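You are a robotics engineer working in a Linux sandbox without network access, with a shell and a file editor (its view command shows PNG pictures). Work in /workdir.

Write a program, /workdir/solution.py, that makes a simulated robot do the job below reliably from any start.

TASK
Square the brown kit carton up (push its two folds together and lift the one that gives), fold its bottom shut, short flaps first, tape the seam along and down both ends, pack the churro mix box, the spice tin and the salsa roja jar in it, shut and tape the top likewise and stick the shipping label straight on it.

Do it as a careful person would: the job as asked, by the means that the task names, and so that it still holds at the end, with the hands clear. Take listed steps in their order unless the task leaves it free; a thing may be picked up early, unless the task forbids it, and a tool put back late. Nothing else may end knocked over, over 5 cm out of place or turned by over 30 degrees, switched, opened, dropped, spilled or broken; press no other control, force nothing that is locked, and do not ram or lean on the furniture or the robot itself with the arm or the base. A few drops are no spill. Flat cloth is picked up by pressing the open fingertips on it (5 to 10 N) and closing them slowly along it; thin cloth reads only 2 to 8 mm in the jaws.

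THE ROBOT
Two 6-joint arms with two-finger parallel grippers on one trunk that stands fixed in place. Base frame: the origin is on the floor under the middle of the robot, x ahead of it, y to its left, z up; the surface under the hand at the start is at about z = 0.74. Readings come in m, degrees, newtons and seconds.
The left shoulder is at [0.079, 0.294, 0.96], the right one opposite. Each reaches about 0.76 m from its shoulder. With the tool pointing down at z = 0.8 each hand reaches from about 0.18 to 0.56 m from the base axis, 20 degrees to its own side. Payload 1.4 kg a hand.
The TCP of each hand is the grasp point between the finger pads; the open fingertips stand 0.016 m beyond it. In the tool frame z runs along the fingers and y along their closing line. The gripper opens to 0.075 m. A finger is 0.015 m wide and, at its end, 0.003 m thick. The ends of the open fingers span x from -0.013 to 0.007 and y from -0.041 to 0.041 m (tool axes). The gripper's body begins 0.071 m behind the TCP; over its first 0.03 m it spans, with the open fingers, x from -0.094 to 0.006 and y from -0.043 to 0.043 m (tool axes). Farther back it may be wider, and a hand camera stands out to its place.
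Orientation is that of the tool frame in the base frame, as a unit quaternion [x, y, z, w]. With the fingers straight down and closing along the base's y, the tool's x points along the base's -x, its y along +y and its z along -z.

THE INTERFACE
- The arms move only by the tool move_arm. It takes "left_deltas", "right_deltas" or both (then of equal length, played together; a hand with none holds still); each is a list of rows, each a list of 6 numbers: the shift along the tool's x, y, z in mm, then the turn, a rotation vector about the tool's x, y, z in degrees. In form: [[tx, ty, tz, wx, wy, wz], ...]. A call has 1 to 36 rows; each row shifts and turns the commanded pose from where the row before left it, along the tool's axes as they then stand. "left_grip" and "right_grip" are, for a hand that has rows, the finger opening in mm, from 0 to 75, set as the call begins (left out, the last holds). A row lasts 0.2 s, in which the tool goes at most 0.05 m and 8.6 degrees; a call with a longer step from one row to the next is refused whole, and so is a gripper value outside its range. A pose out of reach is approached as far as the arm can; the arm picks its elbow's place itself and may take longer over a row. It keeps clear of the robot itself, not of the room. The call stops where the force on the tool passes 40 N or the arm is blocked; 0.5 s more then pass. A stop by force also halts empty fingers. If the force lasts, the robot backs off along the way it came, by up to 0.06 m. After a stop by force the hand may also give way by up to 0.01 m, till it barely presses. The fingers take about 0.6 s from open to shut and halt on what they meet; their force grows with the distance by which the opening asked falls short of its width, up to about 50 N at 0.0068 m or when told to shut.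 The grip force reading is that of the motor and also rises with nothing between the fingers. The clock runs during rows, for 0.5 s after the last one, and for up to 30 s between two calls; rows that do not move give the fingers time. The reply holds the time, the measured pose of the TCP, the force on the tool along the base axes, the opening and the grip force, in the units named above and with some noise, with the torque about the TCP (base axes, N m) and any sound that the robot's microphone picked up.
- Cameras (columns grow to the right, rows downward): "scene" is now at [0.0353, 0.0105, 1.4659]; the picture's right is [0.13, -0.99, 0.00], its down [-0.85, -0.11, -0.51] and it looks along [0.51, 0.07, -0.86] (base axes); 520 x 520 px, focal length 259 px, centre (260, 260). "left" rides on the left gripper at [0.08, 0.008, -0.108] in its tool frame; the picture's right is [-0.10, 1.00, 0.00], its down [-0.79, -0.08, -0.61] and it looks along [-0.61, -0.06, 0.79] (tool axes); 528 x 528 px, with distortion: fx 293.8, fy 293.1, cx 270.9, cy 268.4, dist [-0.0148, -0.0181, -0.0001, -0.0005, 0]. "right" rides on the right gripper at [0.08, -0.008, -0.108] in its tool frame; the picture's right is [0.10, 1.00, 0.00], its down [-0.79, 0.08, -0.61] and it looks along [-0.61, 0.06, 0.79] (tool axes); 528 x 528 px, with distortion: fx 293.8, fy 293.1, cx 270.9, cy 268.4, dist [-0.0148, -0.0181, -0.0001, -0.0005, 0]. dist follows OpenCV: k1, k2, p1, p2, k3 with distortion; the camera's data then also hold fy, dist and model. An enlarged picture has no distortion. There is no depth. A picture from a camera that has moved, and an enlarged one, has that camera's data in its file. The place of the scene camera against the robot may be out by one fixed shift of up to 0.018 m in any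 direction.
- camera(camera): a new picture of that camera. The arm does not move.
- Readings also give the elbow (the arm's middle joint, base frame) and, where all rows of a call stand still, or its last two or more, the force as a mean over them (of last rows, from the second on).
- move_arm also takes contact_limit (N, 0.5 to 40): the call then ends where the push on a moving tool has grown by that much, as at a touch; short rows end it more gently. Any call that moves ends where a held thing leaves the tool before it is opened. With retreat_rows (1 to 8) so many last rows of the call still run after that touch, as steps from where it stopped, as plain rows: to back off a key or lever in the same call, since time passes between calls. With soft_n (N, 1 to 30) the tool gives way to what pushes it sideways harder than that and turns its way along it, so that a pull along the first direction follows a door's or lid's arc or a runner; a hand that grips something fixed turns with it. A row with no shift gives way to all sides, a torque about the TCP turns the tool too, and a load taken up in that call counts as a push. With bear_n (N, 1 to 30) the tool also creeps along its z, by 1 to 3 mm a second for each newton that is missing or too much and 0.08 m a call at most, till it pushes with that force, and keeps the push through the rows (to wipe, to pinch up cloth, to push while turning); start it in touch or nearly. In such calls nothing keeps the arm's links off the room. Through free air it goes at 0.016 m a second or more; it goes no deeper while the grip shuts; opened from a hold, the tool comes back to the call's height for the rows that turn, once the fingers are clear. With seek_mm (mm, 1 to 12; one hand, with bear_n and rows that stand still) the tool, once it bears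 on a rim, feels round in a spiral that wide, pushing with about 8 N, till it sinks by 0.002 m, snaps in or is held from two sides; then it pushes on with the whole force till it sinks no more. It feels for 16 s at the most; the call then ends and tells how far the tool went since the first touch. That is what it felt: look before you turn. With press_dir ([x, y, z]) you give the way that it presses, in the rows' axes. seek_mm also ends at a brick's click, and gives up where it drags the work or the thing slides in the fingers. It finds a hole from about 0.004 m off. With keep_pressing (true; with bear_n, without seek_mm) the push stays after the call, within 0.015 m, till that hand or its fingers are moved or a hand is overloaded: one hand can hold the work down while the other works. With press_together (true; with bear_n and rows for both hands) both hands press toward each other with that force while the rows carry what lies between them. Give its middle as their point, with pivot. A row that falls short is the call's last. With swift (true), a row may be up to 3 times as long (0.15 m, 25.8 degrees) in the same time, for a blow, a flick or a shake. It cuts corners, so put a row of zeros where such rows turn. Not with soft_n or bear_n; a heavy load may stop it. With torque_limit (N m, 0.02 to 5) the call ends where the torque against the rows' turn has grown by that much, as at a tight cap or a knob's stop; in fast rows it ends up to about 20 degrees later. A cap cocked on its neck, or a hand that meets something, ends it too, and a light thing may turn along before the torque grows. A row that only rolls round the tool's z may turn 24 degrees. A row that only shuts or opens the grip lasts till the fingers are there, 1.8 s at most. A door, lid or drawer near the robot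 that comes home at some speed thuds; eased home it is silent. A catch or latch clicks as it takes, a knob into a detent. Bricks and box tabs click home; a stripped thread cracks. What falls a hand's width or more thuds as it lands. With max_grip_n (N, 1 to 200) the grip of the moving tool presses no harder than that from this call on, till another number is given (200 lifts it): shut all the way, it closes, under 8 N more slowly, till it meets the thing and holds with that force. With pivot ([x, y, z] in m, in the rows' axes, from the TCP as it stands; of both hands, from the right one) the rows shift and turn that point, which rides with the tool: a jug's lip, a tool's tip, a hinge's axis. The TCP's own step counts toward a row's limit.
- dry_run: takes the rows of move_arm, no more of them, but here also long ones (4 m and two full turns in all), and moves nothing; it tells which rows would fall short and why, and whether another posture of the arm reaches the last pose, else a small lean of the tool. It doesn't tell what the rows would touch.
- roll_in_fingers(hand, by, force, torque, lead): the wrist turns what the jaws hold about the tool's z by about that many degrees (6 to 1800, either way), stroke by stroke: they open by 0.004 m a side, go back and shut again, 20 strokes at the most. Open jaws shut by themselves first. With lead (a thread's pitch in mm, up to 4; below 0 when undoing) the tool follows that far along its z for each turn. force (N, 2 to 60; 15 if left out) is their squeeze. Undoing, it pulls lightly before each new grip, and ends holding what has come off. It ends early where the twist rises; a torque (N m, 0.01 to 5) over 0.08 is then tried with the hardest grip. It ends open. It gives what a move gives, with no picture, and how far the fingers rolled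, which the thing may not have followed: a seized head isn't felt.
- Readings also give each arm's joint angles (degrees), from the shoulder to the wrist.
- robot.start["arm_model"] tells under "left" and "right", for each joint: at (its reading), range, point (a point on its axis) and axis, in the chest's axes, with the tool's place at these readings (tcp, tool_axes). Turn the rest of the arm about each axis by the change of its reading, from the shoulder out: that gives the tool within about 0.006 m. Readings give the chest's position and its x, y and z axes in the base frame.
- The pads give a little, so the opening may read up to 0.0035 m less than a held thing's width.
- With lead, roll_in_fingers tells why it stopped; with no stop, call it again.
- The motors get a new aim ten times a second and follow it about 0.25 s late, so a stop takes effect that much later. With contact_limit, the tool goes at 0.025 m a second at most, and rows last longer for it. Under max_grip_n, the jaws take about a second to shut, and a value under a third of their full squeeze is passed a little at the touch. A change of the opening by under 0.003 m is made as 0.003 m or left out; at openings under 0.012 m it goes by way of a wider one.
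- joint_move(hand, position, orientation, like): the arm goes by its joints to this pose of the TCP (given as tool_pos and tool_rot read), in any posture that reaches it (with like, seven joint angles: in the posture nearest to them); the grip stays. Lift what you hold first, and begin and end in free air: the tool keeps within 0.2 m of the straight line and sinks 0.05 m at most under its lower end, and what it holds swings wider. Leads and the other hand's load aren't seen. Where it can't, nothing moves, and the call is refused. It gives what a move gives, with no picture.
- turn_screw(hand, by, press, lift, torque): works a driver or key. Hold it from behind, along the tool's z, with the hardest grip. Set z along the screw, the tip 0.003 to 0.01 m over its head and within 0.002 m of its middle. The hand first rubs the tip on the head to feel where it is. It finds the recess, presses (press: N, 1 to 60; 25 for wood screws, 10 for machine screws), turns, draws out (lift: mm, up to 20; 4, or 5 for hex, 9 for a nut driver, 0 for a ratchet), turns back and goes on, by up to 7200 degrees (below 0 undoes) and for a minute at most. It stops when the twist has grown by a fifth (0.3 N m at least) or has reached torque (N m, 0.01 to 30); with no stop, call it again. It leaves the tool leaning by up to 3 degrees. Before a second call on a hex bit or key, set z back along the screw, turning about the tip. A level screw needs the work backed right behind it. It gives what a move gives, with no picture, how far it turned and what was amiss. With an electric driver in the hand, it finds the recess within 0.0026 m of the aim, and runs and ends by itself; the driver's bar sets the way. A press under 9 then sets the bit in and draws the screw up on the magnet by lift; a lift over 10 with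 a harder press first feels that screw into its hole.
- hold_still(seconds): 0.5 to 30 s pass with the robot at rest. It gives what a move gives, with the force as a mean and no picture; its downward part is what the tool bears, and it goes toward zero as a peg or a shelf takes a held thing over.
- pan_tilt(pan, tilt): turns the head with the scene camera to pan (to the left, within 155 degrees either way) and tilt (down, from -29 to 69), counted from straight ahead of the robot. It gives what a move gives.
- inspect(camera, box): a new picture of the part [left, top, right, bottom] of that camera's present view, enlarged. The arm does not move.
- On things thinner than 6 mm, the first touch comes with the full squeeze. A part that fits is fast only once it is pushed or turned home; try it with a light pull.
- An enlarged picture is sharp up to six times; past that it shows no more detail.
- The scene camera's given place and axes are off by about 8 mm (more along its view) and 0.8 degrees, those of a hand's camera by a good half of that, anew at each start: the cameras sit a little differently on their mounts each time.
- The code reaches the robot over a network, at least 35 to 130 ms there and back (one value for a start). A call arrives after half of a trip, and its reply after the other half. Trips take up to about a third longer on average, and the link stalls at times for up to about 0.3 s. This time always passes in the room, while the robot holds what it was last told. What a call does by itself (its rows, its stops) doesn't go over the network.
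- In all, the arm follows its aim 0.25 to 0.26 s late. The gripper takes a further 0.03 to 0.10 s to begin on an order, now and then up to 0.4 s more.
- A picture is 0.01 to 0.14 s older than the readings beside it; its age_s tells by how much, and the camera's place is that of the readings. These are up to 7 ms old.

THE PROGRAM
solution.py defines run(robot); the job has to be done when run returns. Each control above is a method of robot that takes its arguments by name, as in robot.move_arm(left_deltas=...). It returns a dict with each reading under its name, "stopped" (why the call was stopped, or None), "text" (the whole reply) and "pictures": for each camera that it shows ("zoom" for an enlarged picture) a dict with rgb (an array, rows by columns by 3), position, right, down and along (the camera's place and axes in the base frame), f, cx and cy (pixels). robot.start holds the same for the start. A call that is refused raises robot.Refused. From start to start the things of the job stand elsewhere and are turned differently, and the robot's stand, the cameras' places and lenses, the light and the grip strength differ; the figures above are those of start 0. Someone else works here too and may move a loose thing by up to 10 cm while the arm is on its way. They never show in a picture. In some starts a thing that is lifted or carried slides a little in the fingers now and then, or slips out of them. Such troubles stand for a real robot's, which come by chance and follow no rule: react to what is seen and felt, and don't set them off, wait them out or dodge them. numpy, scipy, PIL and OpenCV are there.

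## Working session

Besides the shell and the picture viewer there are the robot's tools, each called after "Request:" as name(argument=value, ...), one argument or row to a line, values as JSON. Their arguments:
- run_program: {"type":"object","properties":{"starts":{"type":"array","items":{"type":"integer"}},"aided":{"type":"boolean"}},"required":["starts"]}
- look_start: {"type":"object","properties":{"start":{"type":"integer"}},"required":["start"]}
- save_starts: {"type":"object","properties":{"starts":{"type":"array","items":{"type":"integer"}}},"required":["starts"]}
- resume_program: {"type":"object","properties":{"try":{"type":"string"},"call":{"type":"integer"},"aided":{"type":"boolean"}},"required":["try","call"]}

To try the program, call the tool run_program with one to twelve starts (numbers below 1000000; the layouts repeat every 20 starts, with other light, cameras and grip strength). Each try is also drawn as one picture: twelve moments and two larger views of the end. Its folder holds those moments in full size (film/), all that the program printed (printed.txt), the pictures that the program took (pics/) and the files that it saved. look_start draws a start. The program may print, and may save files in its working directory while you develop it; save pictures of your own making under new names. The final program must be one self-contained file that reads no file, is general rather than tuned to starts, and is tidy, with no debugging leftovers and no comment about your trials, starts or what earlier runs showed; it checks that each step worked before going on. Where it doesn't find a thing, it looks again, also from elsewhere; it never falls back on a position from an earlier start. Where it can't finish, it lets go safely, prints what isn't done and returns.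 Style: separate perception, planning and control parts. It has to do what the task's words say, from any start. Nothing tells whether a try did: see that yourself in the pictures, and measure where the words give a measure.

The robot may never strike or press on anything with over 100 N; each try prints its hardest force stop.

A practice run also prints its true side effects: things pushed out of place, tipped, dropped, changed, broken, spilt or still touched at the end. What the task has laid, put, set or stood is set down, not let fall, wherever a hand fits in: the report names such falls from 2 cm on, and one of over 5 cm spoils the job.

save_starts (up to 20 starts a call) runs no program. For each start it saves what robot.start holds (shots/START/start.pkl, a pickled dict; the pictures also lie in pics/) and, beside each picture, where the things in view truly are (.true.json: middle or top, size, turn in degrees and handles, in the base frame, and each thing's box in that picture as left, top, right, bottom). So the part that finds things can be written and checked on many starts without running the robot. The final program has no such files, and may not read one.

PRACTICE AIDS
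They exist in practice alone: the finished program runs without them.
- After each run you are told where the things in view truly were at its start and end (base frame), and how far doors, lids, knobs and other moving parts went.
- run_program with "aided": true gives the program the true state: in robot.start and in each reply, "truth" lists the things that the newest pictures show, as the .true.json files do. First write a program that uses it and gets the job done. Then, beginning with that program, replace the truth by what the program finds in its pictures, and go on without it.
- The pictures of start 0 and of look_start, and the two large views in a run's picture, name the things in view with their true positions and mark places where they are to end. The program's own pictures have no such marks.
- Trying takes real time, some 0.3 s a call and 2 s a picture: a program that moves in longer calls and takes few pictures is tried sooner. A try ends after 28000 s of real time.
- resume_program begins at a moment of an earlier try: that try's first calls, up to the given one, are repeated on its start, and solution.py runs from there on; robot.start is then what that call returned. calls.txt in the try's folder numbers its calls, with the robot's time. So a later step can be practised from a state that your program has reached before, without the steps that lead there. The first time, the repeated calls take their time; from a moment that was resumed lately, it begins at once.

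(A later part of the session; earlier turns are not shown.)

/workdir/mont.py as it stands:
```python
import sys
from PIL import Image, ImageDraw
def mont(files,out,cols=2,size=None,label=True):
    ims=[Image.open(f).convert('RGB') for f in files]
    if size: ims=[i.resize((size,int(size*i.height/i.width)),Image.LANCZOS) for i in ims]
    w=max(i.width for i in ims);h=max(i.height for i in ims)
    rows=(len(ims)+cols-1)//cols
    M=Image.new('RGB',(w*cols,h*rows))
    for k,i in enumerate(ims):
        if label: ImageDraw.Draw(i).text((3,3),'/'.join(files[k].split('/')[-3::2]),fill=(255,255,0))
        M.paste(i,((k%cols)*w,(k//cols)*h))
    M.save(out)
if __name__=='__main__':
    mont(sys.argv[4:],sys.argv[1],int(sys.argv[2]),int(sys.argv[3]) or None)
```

```bash
cd /workdir && ls src lib dev | head -120 && wc -l src/*
```

```text
dev:
ba.py
ba2.py
ba3.py
c1.py
c2.py
c3.py
c4.py
c5.py
e1.py
e2.py
e3.py
e4.py
e5.py
e6.py
e7.py
e8.py
k0.py
k1.py
lay.py
layouts.pkl
leaf.pkl
pin.py
pins.pkl
s1.py
x1.py

lib:
__pycache__
cam.py
core.py
dv.py
gun.py
harness.py
kin.py
mock.py
mot.py
plan_view.py
rooms.py
sv.py

src:
00_geometry.py
10_arm.py
20_things.py
30_vision.py
35_find.py
40_calibration.py
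50_room.py
52_handling.py
54_carton.py
60_rig.py
70_bench.py
  118 src/00_geometry.py
  102 src/10_arm.py
  112 src/20_things.py
  252 src/30_vision.py
   93 src/35_find.py
  114 src/40_calibration.py
  170 src/50_room.py
  113 src/52_handling.py
  176 src/54_carton.py
  221 src/60_rig.py
  132 src/70_bench.py
 1603 total
```

```bash
cd /workdir && cat dev/x1.py
```

```text
def seq(steps): return {h:[s[h] for s in steps] for h in HANDS}
def tips(b):
    p={h:apply(inv(b.carton.ground)@b.rig.tool(h),FOLD_TIPS[h]) for h in HANDS};return p
def force(b,h): return np.array(b.rig.reply[h+'_contact_force'])
def clear(b,swept,names):
    for n in names:
        balls=thing_balls(n,b.poses[n])
        if swept.distance(balls[:,:3],balls[:,3])>.004: continue
        goals=free_places(n,b.poses[n][:2,3],b.table,b.room.without(n,'table'),swept,.35)
        costs=np.linalg.norm(goals[:,:2,3]-b.poses[n][:2,3],axis=1)*2+np.array([gap(g,b.poses[n])[1] for g in goals])/300
        if n!=GUN: costs-=goals[:,1,3]*4
        if not len(goals): say('no room',n);continue
        k=np.argsort(costs)[:500];say('carry',n,len(goals));b.carry(n,goals[k],costs[k]);say('put',place_of(b.poses[n]),tr('red tape gun' if n==GUN else n))
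FIXED=lambda b:b.room.without('carton',*GOODS,GUN)
def carton_test(b,var):
    rig=b.rig;c=b.carton
    c0=c;c,styles=plan_squaring(c,b.table,FIXED(b));say('styles',styles,c.place)
    lying=Carton(c.place);best=None
    for x,y,yaw in itertools.product((.40,.44,.48),(0,-.05,-.1),(-90,-75)):
        if x<b.table[0]+.1: continue
        goal=Carton((x,y,yaw),ON_FLAPS)
        if clearance(surface_points(goal.faces()),.03,b.room.without('carton',*GOODS,GUN,'table'))<0: continue
        path=turning_path(lying,goal,-90);t,s1=plan_turning(path,FIXED(b))
        if s1<0: continue
        f,s2=plan_short_flaps(goal,(-20,10,50,90,135),FIXED(b))
        if best is None or min(s1,s2)>best[0]: best=min(s1,s2),goal,t,path
        if best[0]>.5: break
    say('goal',best[0],best[1].place);goal=best[1]
    sw=Swept();sw.add_strokes(squaring_strokes(c,styles));sw.add_strokes(best[2]);sw.add_faces(c.faces());sw.add_faces(goal.faces())
    for q in np.linspace(c0.place,c.place,5): sw.add_faces(c.but(place=q).faces())
    clear(b,sw,[TIN,BOX,JAR]);b.make_way(RIGHT)
    for k in range(3):
        c0=b.carton
        if np.linalg.norm((c0.place-c.place)*[1,1,.002])<.015: break
        S,m=plan_sliding(c0,c,b.room.without('carton'));say('slide',m)
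        rig.travel({RIGHT:shifted(S[0],.03*Z)},{RIGHT:OPEN});N=(4,7)[var%2]
        rig.stroke({RIGHT:[S[0]]+[Aim(T,-N*Z+unit(S[-1][:3,3]-S[0][:3,3])*N*.4*(0<k)) for k,T in enumerate(S)]+[S[-1],shifted(S[-1],.03*Z)]},speed=.08)
        rig.travel({RIGHT:shifted(rest_pose(RIGHT),.1*Y)})
        b.note_carton(c);fit=b.see_carton((.08,.08,30));say('slid',fit,b.carton.place,tr('brown kit carton'))
    c=b.carton;sw.add_strokes(squaring_strokes(c,styles));clear(b,sw,[GUN]);save(b,'clear')
    def rep(tag): p=tips(b);say(tag,'l',p[LEFT]*1e3//1,'r',p[RIGHT]*1e3//1,'d %.0f'%(1e3*np.linalg.norm(p[LEFT]-p[RIGHT])),'F',[(force(b,h)@c.ground[:3,:3]).round() for h in HANDS],corner())
    a=skidding(c,styles,.02,.04);rig.travel({h:a[h].T for h in HANDS},{LEFT:0,RIGHT:SKID})
    rig.stroke(seq([skidding(c,styles,.02,0,0,3)]),speed=.08);rep('touch')
    rig.stroke(seq([skidding(c,styles,0,0,0,3),skidding(c,styles,0,0,5,3)]),speed=.04);rep('load')
    F=(11,14)[var%2]
    def lifted(up,push):
        s=skidding(c,styles,0,0,push,3);s[RIGHT]=fold_aim(c,RIGHT,styles[RIGHT],.257,up,(-push,0));return s
    rig.stroke(seq([lifted(.04,8),lifted(.05,F)]),speed=.04);rep('lift')
    for A,push in ((35,F),(50,9),(70,5),(90,3),(112,3),(130,3)):
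        rig.stroke(seq([raising(c,styles,A,push)]),speed=.06);rep(A)
        if A==50 and np.linalg.norm(np.subtract(*tips(b).values()))>.352: say('not open');return
    A=130
    for k in range(3):
        rig.pause((6,12)[var//2%2]);rep('held')
        rig.stroke(seq([raising(c,styles,q,0,.018) for q in (115,95,70)]),speed=.15);rep('free')
        b.note_carton(Carton(c.place,corner=88.));fit=b.see_carton(corner=8);say('seen',fit,b.carton.place,b.carton.corner,tr('brown kit carton'));snap(b,b.carton.T[:3,3]) if k==0 else 0
        if b.carton.corner>86 or k==2: break
        A+=min(8,(89-b.carton.corner)*.7);c=b.carton
        rig.stroke(seq([raising(c,styles,90,0,.012),raising(c,styles,100,2),raising(c,styles,A,3)]),speed=.1);rep(A)
    a=raising(c,styles,70,0,.018);rig.stroke({h:[backed(a[h].T,.04)] for h in HANDS});save(b,'square')
    c=b.carton;path=turning_path(c,goal,-90);t,s=plan_turning(path,b.room.without('carton'));say('turn',s,[inverse(h,t[h])[0][[0,-1],3:].round() for h in HANDS])
    off=lambda h,k,d:Aim(shifted(t[h][k],-SIDE[h]*d*path[k][:3,0]))
    on=lambda h,k:Aim(t[h][k],SIDE[h]*SQUEEZE*path[k][:3,0])
    rig.travel({h:off(h,0,.025).T for h in HANDS},{LEFT:TURNING_GAP,RIGHT:0})
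    rig.stroke({h:[off(h,0,0),on(h,0)] for h in HANDS},speed=.05);say('squeezed',[(force(b,h)@c.ground[:3,:3]).round() for h in HANDS],corner())
    rig.stroke({h:[on(h,k) for k in range(1,len(path)-1)] for h in HANDS},speed=.1);say('turned',tr('brown kit carton'),corner());snap(b,goal.T[:3,3])
    rig.stroke({h:[on(h,-1)] for h in HANDS},speed=.06)
    rig.stroke({h:[off(h,-1,0),off(h,-1,.03)] for h in HANDS},speed=.06)
    b.note_carton(goal);fit=b.see_carton(corner=4);say('stands',fit,b.carton.place,b.carton.corner,tr('brown kit carton'),corner(),flaps('bottom'),flaps('top'));snap(b,goal.T[:3,3]);save(b,'turned')
    c=b.carton;angles=(-20,10,50,90,(125,140)[var%2]);f,s=plan_short_flaps(c,angles,b.room.without('carton'));say('short',s,[(c.lid[:3,:3].T@f[h][-1][:3,:3])[:,[0,2]].T.round(1) for h in HANDS])
    if s<0: return
    rig.travel({h:f[h][0] for h in HANDS},{LEFT:0})
    for k in range(1,5): rig.stroke({h:[f[h][k]] for h in HANDS},speed=.08);say(angles[k],flaps('bottom'),[(force(b,h)@c.ground[:3,:3]).round() for h in HANDS])
    snap(b,c.lid[:3,3])
    for hold in (0,6,12):
        if hold: rig.stroke({h:list(f[h][2:]) for h in HANDS});rig.pause(hold);say('held',flaps('bottom'))
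        rig.stroke({h:list(f[h][[3,2,1]]) for h in HANDS});say('free',hold,flaps('bottom'),flaps('top'),corner(),tr('brown kit carton'))
    snap(b,c.lid[:3,3]);save(b,'short')
def tape_test(b,var):
    rig=b.rig;c=b.carton;G=gun_grasp(1,10)
    if handling(RIGHT,b.poses[GUN][None],G[None],b.room.without(GUN))[0,0]<.3:
        sw=Swept();sw.add_faces(c.faces())
        goals=free_places(GUN,b.poses[GUN][:2,3],b.table,b.room.without(GUN,'table'),sw,.25)
        m=handling(RIGHT,goals,G[None],b.room.without(GUN))[:,0];goals=goals[m>.5]
        costs=np.linalg.norm(goals[:,:2,3]-b.poses[GUN][:2,3],axis=1)*2+np.array([gap(g,b.poses[GUN])[1] for g in goals])/200
        say('park',len(goals));b.carry(GUN,goals,costs,[RIGHT]);say('parked',place_of(b.poses[GUN]),tr('red tape gun','handles','yaw'))
    say('take',b.take(RIGHT,GUN,G),rig.widths[RIGHT],tr('red tape gun','handles','yaw','tilt'),rig.tool(RIGHT)@rig.loads[RIGHT].T@[0,0,0,1]);save(b,'gun')
    L=rig.loads[RIGHT].T;el=(50,75,60,90)[var%4];press=(6,6,3,10)[var%4];best=(-9,)
    hold=Aim(c.ground@placed(poke:=rot(X,10)@frame(X-Z,-Y),fingertip(),np.array([-.06,0,.011])),-8*Z)
    for s,a,az in itertools.product((.24,.2),(-.09,-.03,.03,.09),(180,195,165,210,225)):
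        P=apply(c.ground,[s,a,.011+ROLLER_RADIUS]);t=c.ground[:3,:3]@heading(az)
        if abs(a+.14*sin(az))>.1: continue
        S=np.array([gun_pose(P+t*d+Z*u,t,e)@inv(L) for d,u,e in ((0,.03,el),(0,0,el),(.11,0,el),(.11,0,110),(.11,.01,145))])
        m=merit(RIGHT,S[None],hand_balls(.02),b.room.without('carton'))[0]
        if m>best[0]: best=m,P,t
    m,P,t=best;say('tape path',m,P,t,'el',el,'press',press)
    if m<0: return
    A=lambda d,u,e,f=0,pull=0:Aim(gun_pose(P+t*d+Z*u,t,e)@inv(L),-f*Z+pull*t,apply(L,ROLLER))
    def rep(tag,pic=True):
        r=apply(rig.tool(RIGHT)@L,ROLLER)-P;say(tag,'roller',np.array([r@t,r@np.cross(Z,t),r[2]])*1e3//1,'F',np.array([force(b,RIGHT)@t,force(b,RIGHT)[2]]).round(1),'w',rig.widths[RIGHT],tr('red tape gun','handles','centre','tilt'),tr('brown kit carton','centre'),[k for k in H.SPY.truth if 'tape' in k or 'strip' in k],re.findall('[^.]*(?:heard|sound)[^.]*',rig.reply['text']))
        if pic:
            snap(b,P+t*.06+.05*Z,.13);cv2.imwrite(f'snap_{H.SPY.n:03d}h.png',rig.view(RIGHT).rgb[...,::-1])
    rig.travel({LEFT:backed(hold.T,.03),RIGHT:A(0,.04,el).T},{LEFT:0},ignoring=[BOX,TIN,JAR]);rig.stroke({LEFT:[hold]});rep('above')
    rig.stroke({RIGHT:[A(0,0,el),A(0,0,el,press)]},speed=.04);rep('press',False)
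    rig.stroke({RIGHT:[A(.05,0,el,press)]},speed=.04);rep('roll',False)
    rig.stroke({RIGHT:[A(.11,0,el,press,1)]},speed=.04);rep('roll')
    u=(0,0,.025,.01)[var%4]
    for e in (100,120,135,150): rig.stroke({RIGHT:[A(.11+u,u,e,press*(u==0))]},speed=.06);rep(f'tilt {e}',e in (120,150))
    rig.stroke({RIGHT:[A(.13+u,u+.01,150)]},speed=.04);rep('on',False)
    rig.stroke({RIGHT:[A(.15+u,.07,120)]},speed=.04);rep('up');rig.pause(2);rep('end')
def label_test(b,var):
    rig=b.rig;T=b.poses[LABEL];best=(-9,)
    for az,pitch,up in itertools.product((0,20,-20,40,-40,60,-60),(0,10,20,30),(1,-1)):
        z=rot(Z,az)@(Y*cos(pitch)-Z*sin(pitch));G=placed(frame(z,up*np.cross(z,Z)),fingertip(),np.array([-.02*sin(az)*-1,-.042,0]))
        S=np.array([T@backed(G,d) for d in (.05,0)]);m=merit(LEFT,S[None],hand_balls(.02),b.room.without(LABEL,'feeder'),.01)[0]
        if m>0 and m-pitch/40-abs(az)/200>best[0]: best=m-pitch/40-abs(az)/200,G,(az,pitch,up)
    say('label grasp',best[0],best[2]);G=best[1]
    def rep(tag,p):
        say(tag,rig.widths[LEFT],tr('shipping label','centre','yaw','tilt','size','foot_top_z'),(rig.tool(LEFT)@inv(G))[:3,3]);snap(b,p,.1);cv2.imwrite(f'snap_{H.SPY.n:03d}h.png',rig.view(LEFT).rgb[...,::-1])
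    rig.travel({LEFT:T@backed(G,.05)},{LEFT:.02});rig.settle(LEFT);rep('before',T[:3,3])
    rig.stroke({LEFT:[T@G]},speed=.05);rig.grip({LEFT:0},wait=.6);rep('shut',T[:3,3])
    rig.stroke({LEFT:[shifted(T@G,.015*Z),shifted(T@G,.08*Z)]},speed=.04);rep('lifted',T[:3,3]+.06*Z)
    c=b.carton;best=(-9,)
    for s,a,yaw,tilt in itertools.product((-.03,.03,.1),(-.04,0,.04),range(-180,1,20),(15,25,35)):
        P=c.ground@planar(s,a,yaw,.011);tip=apply(P@G,fingertip());ax=np.cross(Z,(P@G)[:3,2])
        Q=shifted(about(tip,ax,tilt)@P@G,(.012,.03)[var%2]*Z);m=merit(LEFT,np.array([[shifted(Q,.08*Z),Q]]),hand_balls(.02),b.room.without(LABEL),.008)[0]
        if m>0 and m-tilt/50>best[0]: best=m-tilt/50,Q,P,tilt
    m,Q,P,tilt=best;say('lay',m,tilt,P[:3,3])
    rig.travel({LEFT:shifted(Q,.1*Z)},ignoring=[LABEL]);rep('over',P[:3,3]+.06*Z)
    rig.stroke({LEFT:[Q]},speed=.04);rep('down',P[:3,3])
    ax=attitudes(cone(-Z,(0,15,30,45)));pt=apply(P,[0,.025,0]);S=at_tips(ax[:,None],np.array([pt+.05*Z,pt]))
    ms=merit(RIGHT,S,hand_balls(0),b.room.without('carton',LABEL),.005);ok=ms>0
    ms[ok]=np.minimum(ms[ok],apart(arm_balls(RIGHT,inverse(RIGHT,S[ok,1])[0],hand_balls(0)),rig.body(LEFT))/.05);S,m=pick(S,ms,0);say('press',m)
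    if m>0:
        rig.travel({RIGHT:S[0]},{RIGHT:0},ignoring=[LABEL]);rig.stroke({RIGHT:[S[1],Aim(S[1],-6*Z)]},speed=.05);rep('pressed',P[:3,3])
    rig.grip({LEFT:.012});rep('opened',P[:3,3])
    rig.stroke({LEFT:[shifted(Q,-.04*unit(Q[:3,2]*[1,1,0]))]},speed=.03);rep('drawn',P[:3,3])
    if m>0: rig.stroke({RIGHT:[S[0]]})
    rig.stroke({LEFT:[backed(Q,.1)]});rep('end',P[:3,3])
import harness as H
PLAN={0:(tape_test,0),3:(tape_test,1),7:(tape_test,2),9:(tape_test,3),4:(label_test,0),10:(label_test,1),1:(carton_test,0),2:(carton_test,1),5:(carton_test,2),6:(carton_test,3),8:(carton_test,0),11:(carton_test,1)}
def body(robot,s=None):
    s=start_no() if s is None else s
    Bench.belief=lambda b:b.carton and b.carton.faces()
    b=Bench(robot)
    if H.DRY: robot.r.job=b
    b.survey();say('survey',b.carton.place,tr('brown kit carton'),b.rig.calibration.offsets);save(b,'survey')
    f,var=PLAN[s%20];f(b,var)
```

```bash
cd /workdir && ./lg 021 0 . 330; echo ------; ./lg 021 9 . 330; ls runs/021_start0 runs/021_start9 | head -80
```

```text
[21 19s] survey [0.377 -0.079 -73.685] [[0.371 -0.08 0.742] -73.0 0] {'left': [0.261 -0.119 -0.129 -2.067 0.613 1.636] 'right': [0.586 -0.127 -0.016 -1.447 0.302 0.588]}
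[21 19s] checkpoint survey
[21 19s] park 88
[32 43s] parked [0.33 -0.505 29.752] [[[0.326 -0.505 0.769]] 30.0]
[37 51s] take True 0.0218 [[[0.327 -0.504 0.817]] 30.0 0] [0.332 -0.506 0.817 1]
[37 51s] checkpoint gun
[37 51s] tape path 1.0 [0.531 -0.284 0.763] [-0.281 0.96 0] el 50 press 6
[39 59s] above roller [2 -4 44] F [0.1 -3.2] w 0.0218 [[[0.491 -0.166 1.006]] [0.513 -0.237 0.948] 90] [[0.378 -0.094 0.742]] ['red tape gun'] []
[42 63s] press roller [0 1 -3] F [-0.9 0.5] w 0.0218 [[[0.49 -0.168 0.961]] [0.512 -0.241 0.903] 90] [[0.378 -0.094 0.742]] ['red tape gun'] []
[43 65s] roll roller [43 6 -3] F [-0.5 -0.1] w 0.0218 [[[0.476 -0.127 0.958]] [0.497 -0.2 0.902] 89] [[0.378 -0.094 0.742]] ['red tape gun'] []
[44 67s] roll roller [113 2 -3] F [-2.6 1.5] w 0.0218 [[[0.459 -0.063 0.96]] [0.481 -0.136 0.903] 90] [[0.378 -0.094 0.742]] ['red tape gun'] []
[47 71s] tilt 100 roller [100 -8 5] F [2 2.4] w 0.0218 [[[0.515 -0.256 0.994]] [0.52 -0.261 0.899] 92] [[0.378 -0.094 0.742]] ['red tape gun'] []
[48 73s] tilt 120 roller [101 -10 6] F [0.6 4.3] w 0.0218 [[[0.536 -0.327 0.957]] [0.533 -0.299 0.867] 93] [[0.378 -0.094 0.742]] ['red tape gun'] []
[51 74s] tilt 135 roller [97 -12 7] F [1.1 5] w 0.0218 [[[0.549 -0.362 0.924]] [0.542 -0.316 0.842] 94] [[0.378 -0.094 0.742]] ['red tape gun'] []
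[52 76s] tilt 150 roller [91 -22 34] F [2 14.6] w 0.0219 [[[0.564 -0.398 0.907]] [0.552 -0.334 0.838] 97] [[0.377 -0.095 0.742]] ['red tape gun'] []
[55 78s] on roller [109 -26 41] F [-0.6 4.5] w 0.0219 [[[0.56 -0.387 0.904]] [0.547 -0.321 0.837] 95] [[0.377 -0.095 0.742]] ['red tape gun'] []
[56 83s] up roller [149 -1 71] F [-0.3 -5.2] w 0.0218 [[[0.525 -0.286 1.017]] [0.511 -0.259 0.927] 87] [[0.377 -0.095 0.742]] ['red tape gun'] []
[59 85s] end roller [149 -1 71] F [-0.3 -5] w 0.0218 [[[0.525 -0.286 1.017]] [0.511 -0.259 0.927] 87] [[0.377 -0.095 0.742]] ['red tape gun'] []
[61 85s] end
------
[21 18s] survey [0.492 -0.206 -73.307] [[0.499 -0.206 0.742] -73.0 0] {'left': [-0.06  0.658 0.254 1.198 0.418 -1.938] 'right': [0.279 0.08  0.341 0.829 0.811 0.98]}
[21 18s] checkpoint survey
[26 33s] take True 0.0219 [[[0.392 -0.683 0.816]] 22.0 1] [0.402 -0.678 0.819 1]
[26 33s] checkpoint gun
[26 33s] tape path 1.0 [0.475 -0.461 0.763] [-0.287 0.958 0] el 90 press 10
[28 41s] above roller [-4 -1 40] F [-0.6 -3.8] w 0.0219 [[[0.483 -0.499 1.052]] [0.495 -0.514 0.958] 95] [[0.507 -0.22 0.742]] ['red tape gun'] []
[31 44s] press roller [7 10 -14] F [0.3 3.8] w 0.0219 [[[0.48 -0.495 0.998]] [0.489 -0.508 0.905] 93] [[0.507 -0.22 0.742]] ['red tape gun'] []
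[32 46s] roll roller [48 7 -14] F [-3.1 1.8] w 0.0219 [[[0.467 -0.45 1.0]] [0.477 -0.465 0.906] 93] [[0.507 -0.22 0.742]] ['red tape gun'] []
[33 49s] roll roller [125 15 -15] F [1.9 4.1] w 0.0219 [[[0.445 -0.388 0.998]] [0.453 -0.399 0.903] 92] [[0.507 -0.22 0.742]] ['red tape gun'] []
[36 51s] tilt 100 roller [120 -2 9] F [0.1 -2.7] w 0.0219 [[[0.46 -0.418 1.012]] [0.468 -0.417 0.917] 95] [[0.507 -0.22 0.742]] ['red tape gun'] []
[37 53s] tilt 120 roller [121 1 11] F [4.7 -1.6] w 0.0219 [[[0.482 -0.493 0.973]] [0.48 -0.46 0.884] 94] [[0.507 -0.22 0.742]] ['red tape gun'] []
[40 55s] tilt 135 roller [124 0 12] F [3.6 -2.6] w 0.0219 [[[0.497 -0.535 0.925]] [0.488 -0.48 0.848] 94] [[0.507 -0.22 0.742]] ['red tape gun'] []
[41 56s] tilt 150 roller [119 2 37] F [0.6 2.6] w 0.0219 [[[0.506 -0.571 0.892]] [0.493 -0.498 0.833] 94] [[0.507 -0.22 0.742]] ['red tape gun'] []
[44 58s] on roller [143 1 40] F [-3.3 -3.3] w 0.0219 [[[0.502 -0.549 0.89]] [0.488 -0.475 0.832] 93] [[0.507 -0.22 0.742]] ['red tape gun'] []
[45 63s] up roller [161 1 71] F [-0.9 -4.8] w 0.0219 [[[0.469 -0.459 1.032]] [0.468 -0.425 0.943] 94] [[0.507 -0.221 0.742]] ['red tape gun'] []
[48 65s] end roller [161 1 71] F [-0.9 -3.8] w 0.0219 [[[0.469 -0.459 1.032]] [0.468 -0.425 0.943] 94] [[0.507 -0.221 0.742]] ['red tape gun'] []
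[50 65s] end
runs/021_start0:
calls.txt
ck_gun.pkl
ck_survey.pkl
film
film.png
log.txt
pics
printed.txt
snap_040.png
snap_040h.png
snap_045.png
snap_045h.png
snap_049.png
snap_049h.png
snap_053.png
snap_053h.png
snap_057.png
snap_057h.png
snap_060.png
snap_060h.png
solution.py

runs/021_start9:
calls.txt
ck_gun.pkl
ck_survey.pkl
film
film.png
log.txt
pics
printed.txt
snap_029.png
snap_029h.png
snap_034.png
snap_034h.png
snap_038.png
snap_038h.png
snap_042.png
snap_042h.png
snap_046.png
snap_046h.png
snap_049.png
snap_049h.png
solution.py
```

```bash
cd /workdir && ./lg 021 4 . 300; echo ------; ./lg 021 10 . 300; ls runs/021_start4 runs/021_start10 | head -80
```

```text
[21 19s] survey [0.33 -0.072 -73.018] [[0.335 -0.075 0.742] -74.0 0] {'left': [-0.777 0.544 0.102 1.987 -1.176 -2.258] 'right': [-0.561 -0.042 0.273 -0.425 -1.992 0.283]}
[21 19s] checkpoint survey
[21 19s] label grasp 0.5403079872066878 -40 10 1
[23 31s] before 0.0206 [[0.581 0.188 0.815] -97.0 0 [0.076 0.114 0.0] [0.814 0.816]] [0.535 0.229 0.823]
[27 34s] shut 0.0003 [[0.581 0.188 0.82] -97.0 4 [0.076 0.114 0.0] [0.815 0.825]] [0.568 0.192 0.819]
[30 37s] lifted 0.0003 [[0.579 0.189 0.875] -98.0 24 [0.076 0.114 0.0] [0.852 0.898]] [0.571 0.193 0.892]
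[32 37s] lay -0.27171362007981464 35 [0.36 -0.032 0.751]
[33 39s] over 0.0003 [[0.366 -0.019 0.823] -144.0 54 [0.076 0.114 0.0] [0.769 0.877]] [0.359 -0.026 0.837]
[36 42s] down 0.0003 [[0.367 -0.043 0.771] -142.0 26 [0.076 0.114 0.0] [0.75 0.792]] [0.359 -0.029 0.752]
[38 42s] press 1.0
[40 48s] pressed 0.0003 [[0.367 -0.042 0.77] -142.0 25 [0.076 0.114 0.0] [0.75 0.791]] [0.359 -0.03 0.752]
[43 49s] opened 0.0122 [[0.367 -0.041 0.764] -136.0 1 [0.076 0.114 0.0] [0.75 0.777]] [0.358 -0.027 0.745]
[46 51s] drawn 0.0122 [[0.366 -0.038 0.751] -136.0 1 [0.076 0.114 0.0] [0.748 0.755]] [0.355 0.016 0.739]
[50 54s] end 0.0122 [[0.365 -0.038 0.751] -136.0 2 [0.076 0.114 0.0] [0.748 0.753]] [0.348 0.048 0.808]
[52 54s] end
------
[21 19s] survey [0.307 -0.1 -77.962] [[0.32 -0.099 0.742] -77.0 0] {'left': [0.752 0.072 0.446 0.975 1.27  0.935] 'right': [-0.325 0.483 0.92  2.803 0.02  0.987]}
[21 19s] checkpoint survey
[21 19s] label grasp 0.6235038560351809 -20 10 1
[23 31s] before 0.0196 [[0.503 0.183 0.815] -124.0 0 [0.076 0.114 0.0] [0.814 0.816]] [0.465 0.218 0.822]
[27 35s] shut 0.0003 [[0.503 0.183 0.82] -124.0 2 [0.076 0.114 0.0] [0.815 0.824]] [0.492 0.18 0.816]
[30 38s] lifted 0.0003 [[0.5 0.183 0.88] -124.0 24 [0.076 0.114 0.0] [0.859 0.902]] [0.493 0.178 0.894]
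[32 38s] lay 0.7 15 [0.262 -0.079 0.751]
[33 40s] over 0.0003 [[0.274 -0.078 0.851] 162.0 38 [0.076 0.114 0.0] [0.813 0.889]] [0.259 -0.08 0.871]
[36 44s] down 0.0003 [[0.27 -0.082 0.771] 162.0 18 [0.076 0.114 0.0] [0.751 0.79]] [0.261 -0.079 0.773]
[38 44s] press 1.0
[40 50s] pressed 0.0003 [[0.27 -0.082 0.771] 162.0 18 [0.076 0.114 0.0] [0.751 0.79]] [0.261 -0.079 0.773]
[43 51s] opened 0.0123 [[0.272 -0.08 0.767] 162.0 14 [0.076 0.114 0.0] [0.75 0.784]] [0.262 -0.078 0.772]
[46 53s] drawn 0.0123 [[0.297 -0.05 0.767] 161.0 15 [0.076 0.114 0.0] [0.749 0.784]] [0.287 -0.048 0.772]
[50 56s] end 0.0123 [[0.334 -0.003 0.791] 158.0 41 [0.076 0.114 0.0] [0.749 0.833]] [0.319 -0.009 0.815]
[52 56s] end
runs/021_start10:
calls.txt
ck_survey.pkl
film
film.png
log.txt
pics
printed.txt
snap_024.png
snap_024h.png
snap_028.png
snap_028h.png
snap_031.png
snap_031h.png
snap_034.png
snap_034h.png
snap_037.png
snap_037h.png
snap_041.png
snap_041h.png
snap_044.png
snap_044h.png
snap_047.png
snap_047h.png
snap_051.png
snap_051h.png
solution.py

runs/021_start4:
calls.txt
ck_survey.pkl
film
film.png
log.txt
pics
printed.txt
snap_024.png
snap_024h.png
snap_028.png
snap_028h.png
snap_031.png
snap_031h.png
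snap_034.png
snap_034h.png
snap_037.png
snap_037h.png
snap_041.png
snap_041h.png
snap_044.png
snap_044h.png
snap_047.png
snap_047h.png
snap_051.png
snap_051h.png
solution.py
```

```bash
cd /workdir && R=runs/021_start0; python mont.py /tmp/m0.png 4 420 $R/snap_040.png $R/snap_045.png $R/snap_049.png $R/snap_053.png $R/snap_040h.png $R/snap_045h.png $R/snap_049h.png $R/snap_053h.png $R/snap_057.png $R/snap_060.png $R/snap_057h.png $R/snap_060h.png; R=runs/021_start9; python mont.py /tmp/m9.png 4 420 $R/snap_029.png $R/snap_034.png $R/snap_038.png $R/snap_042.png $R/snap_029h.png $R/snap_034h.png $R/snap_038h.png $R/snap_042h.png $R/snap_046.png $R/snap_049.png $R/snap_046h.png $R/snap_049h.png
```

```text
(no output)
```

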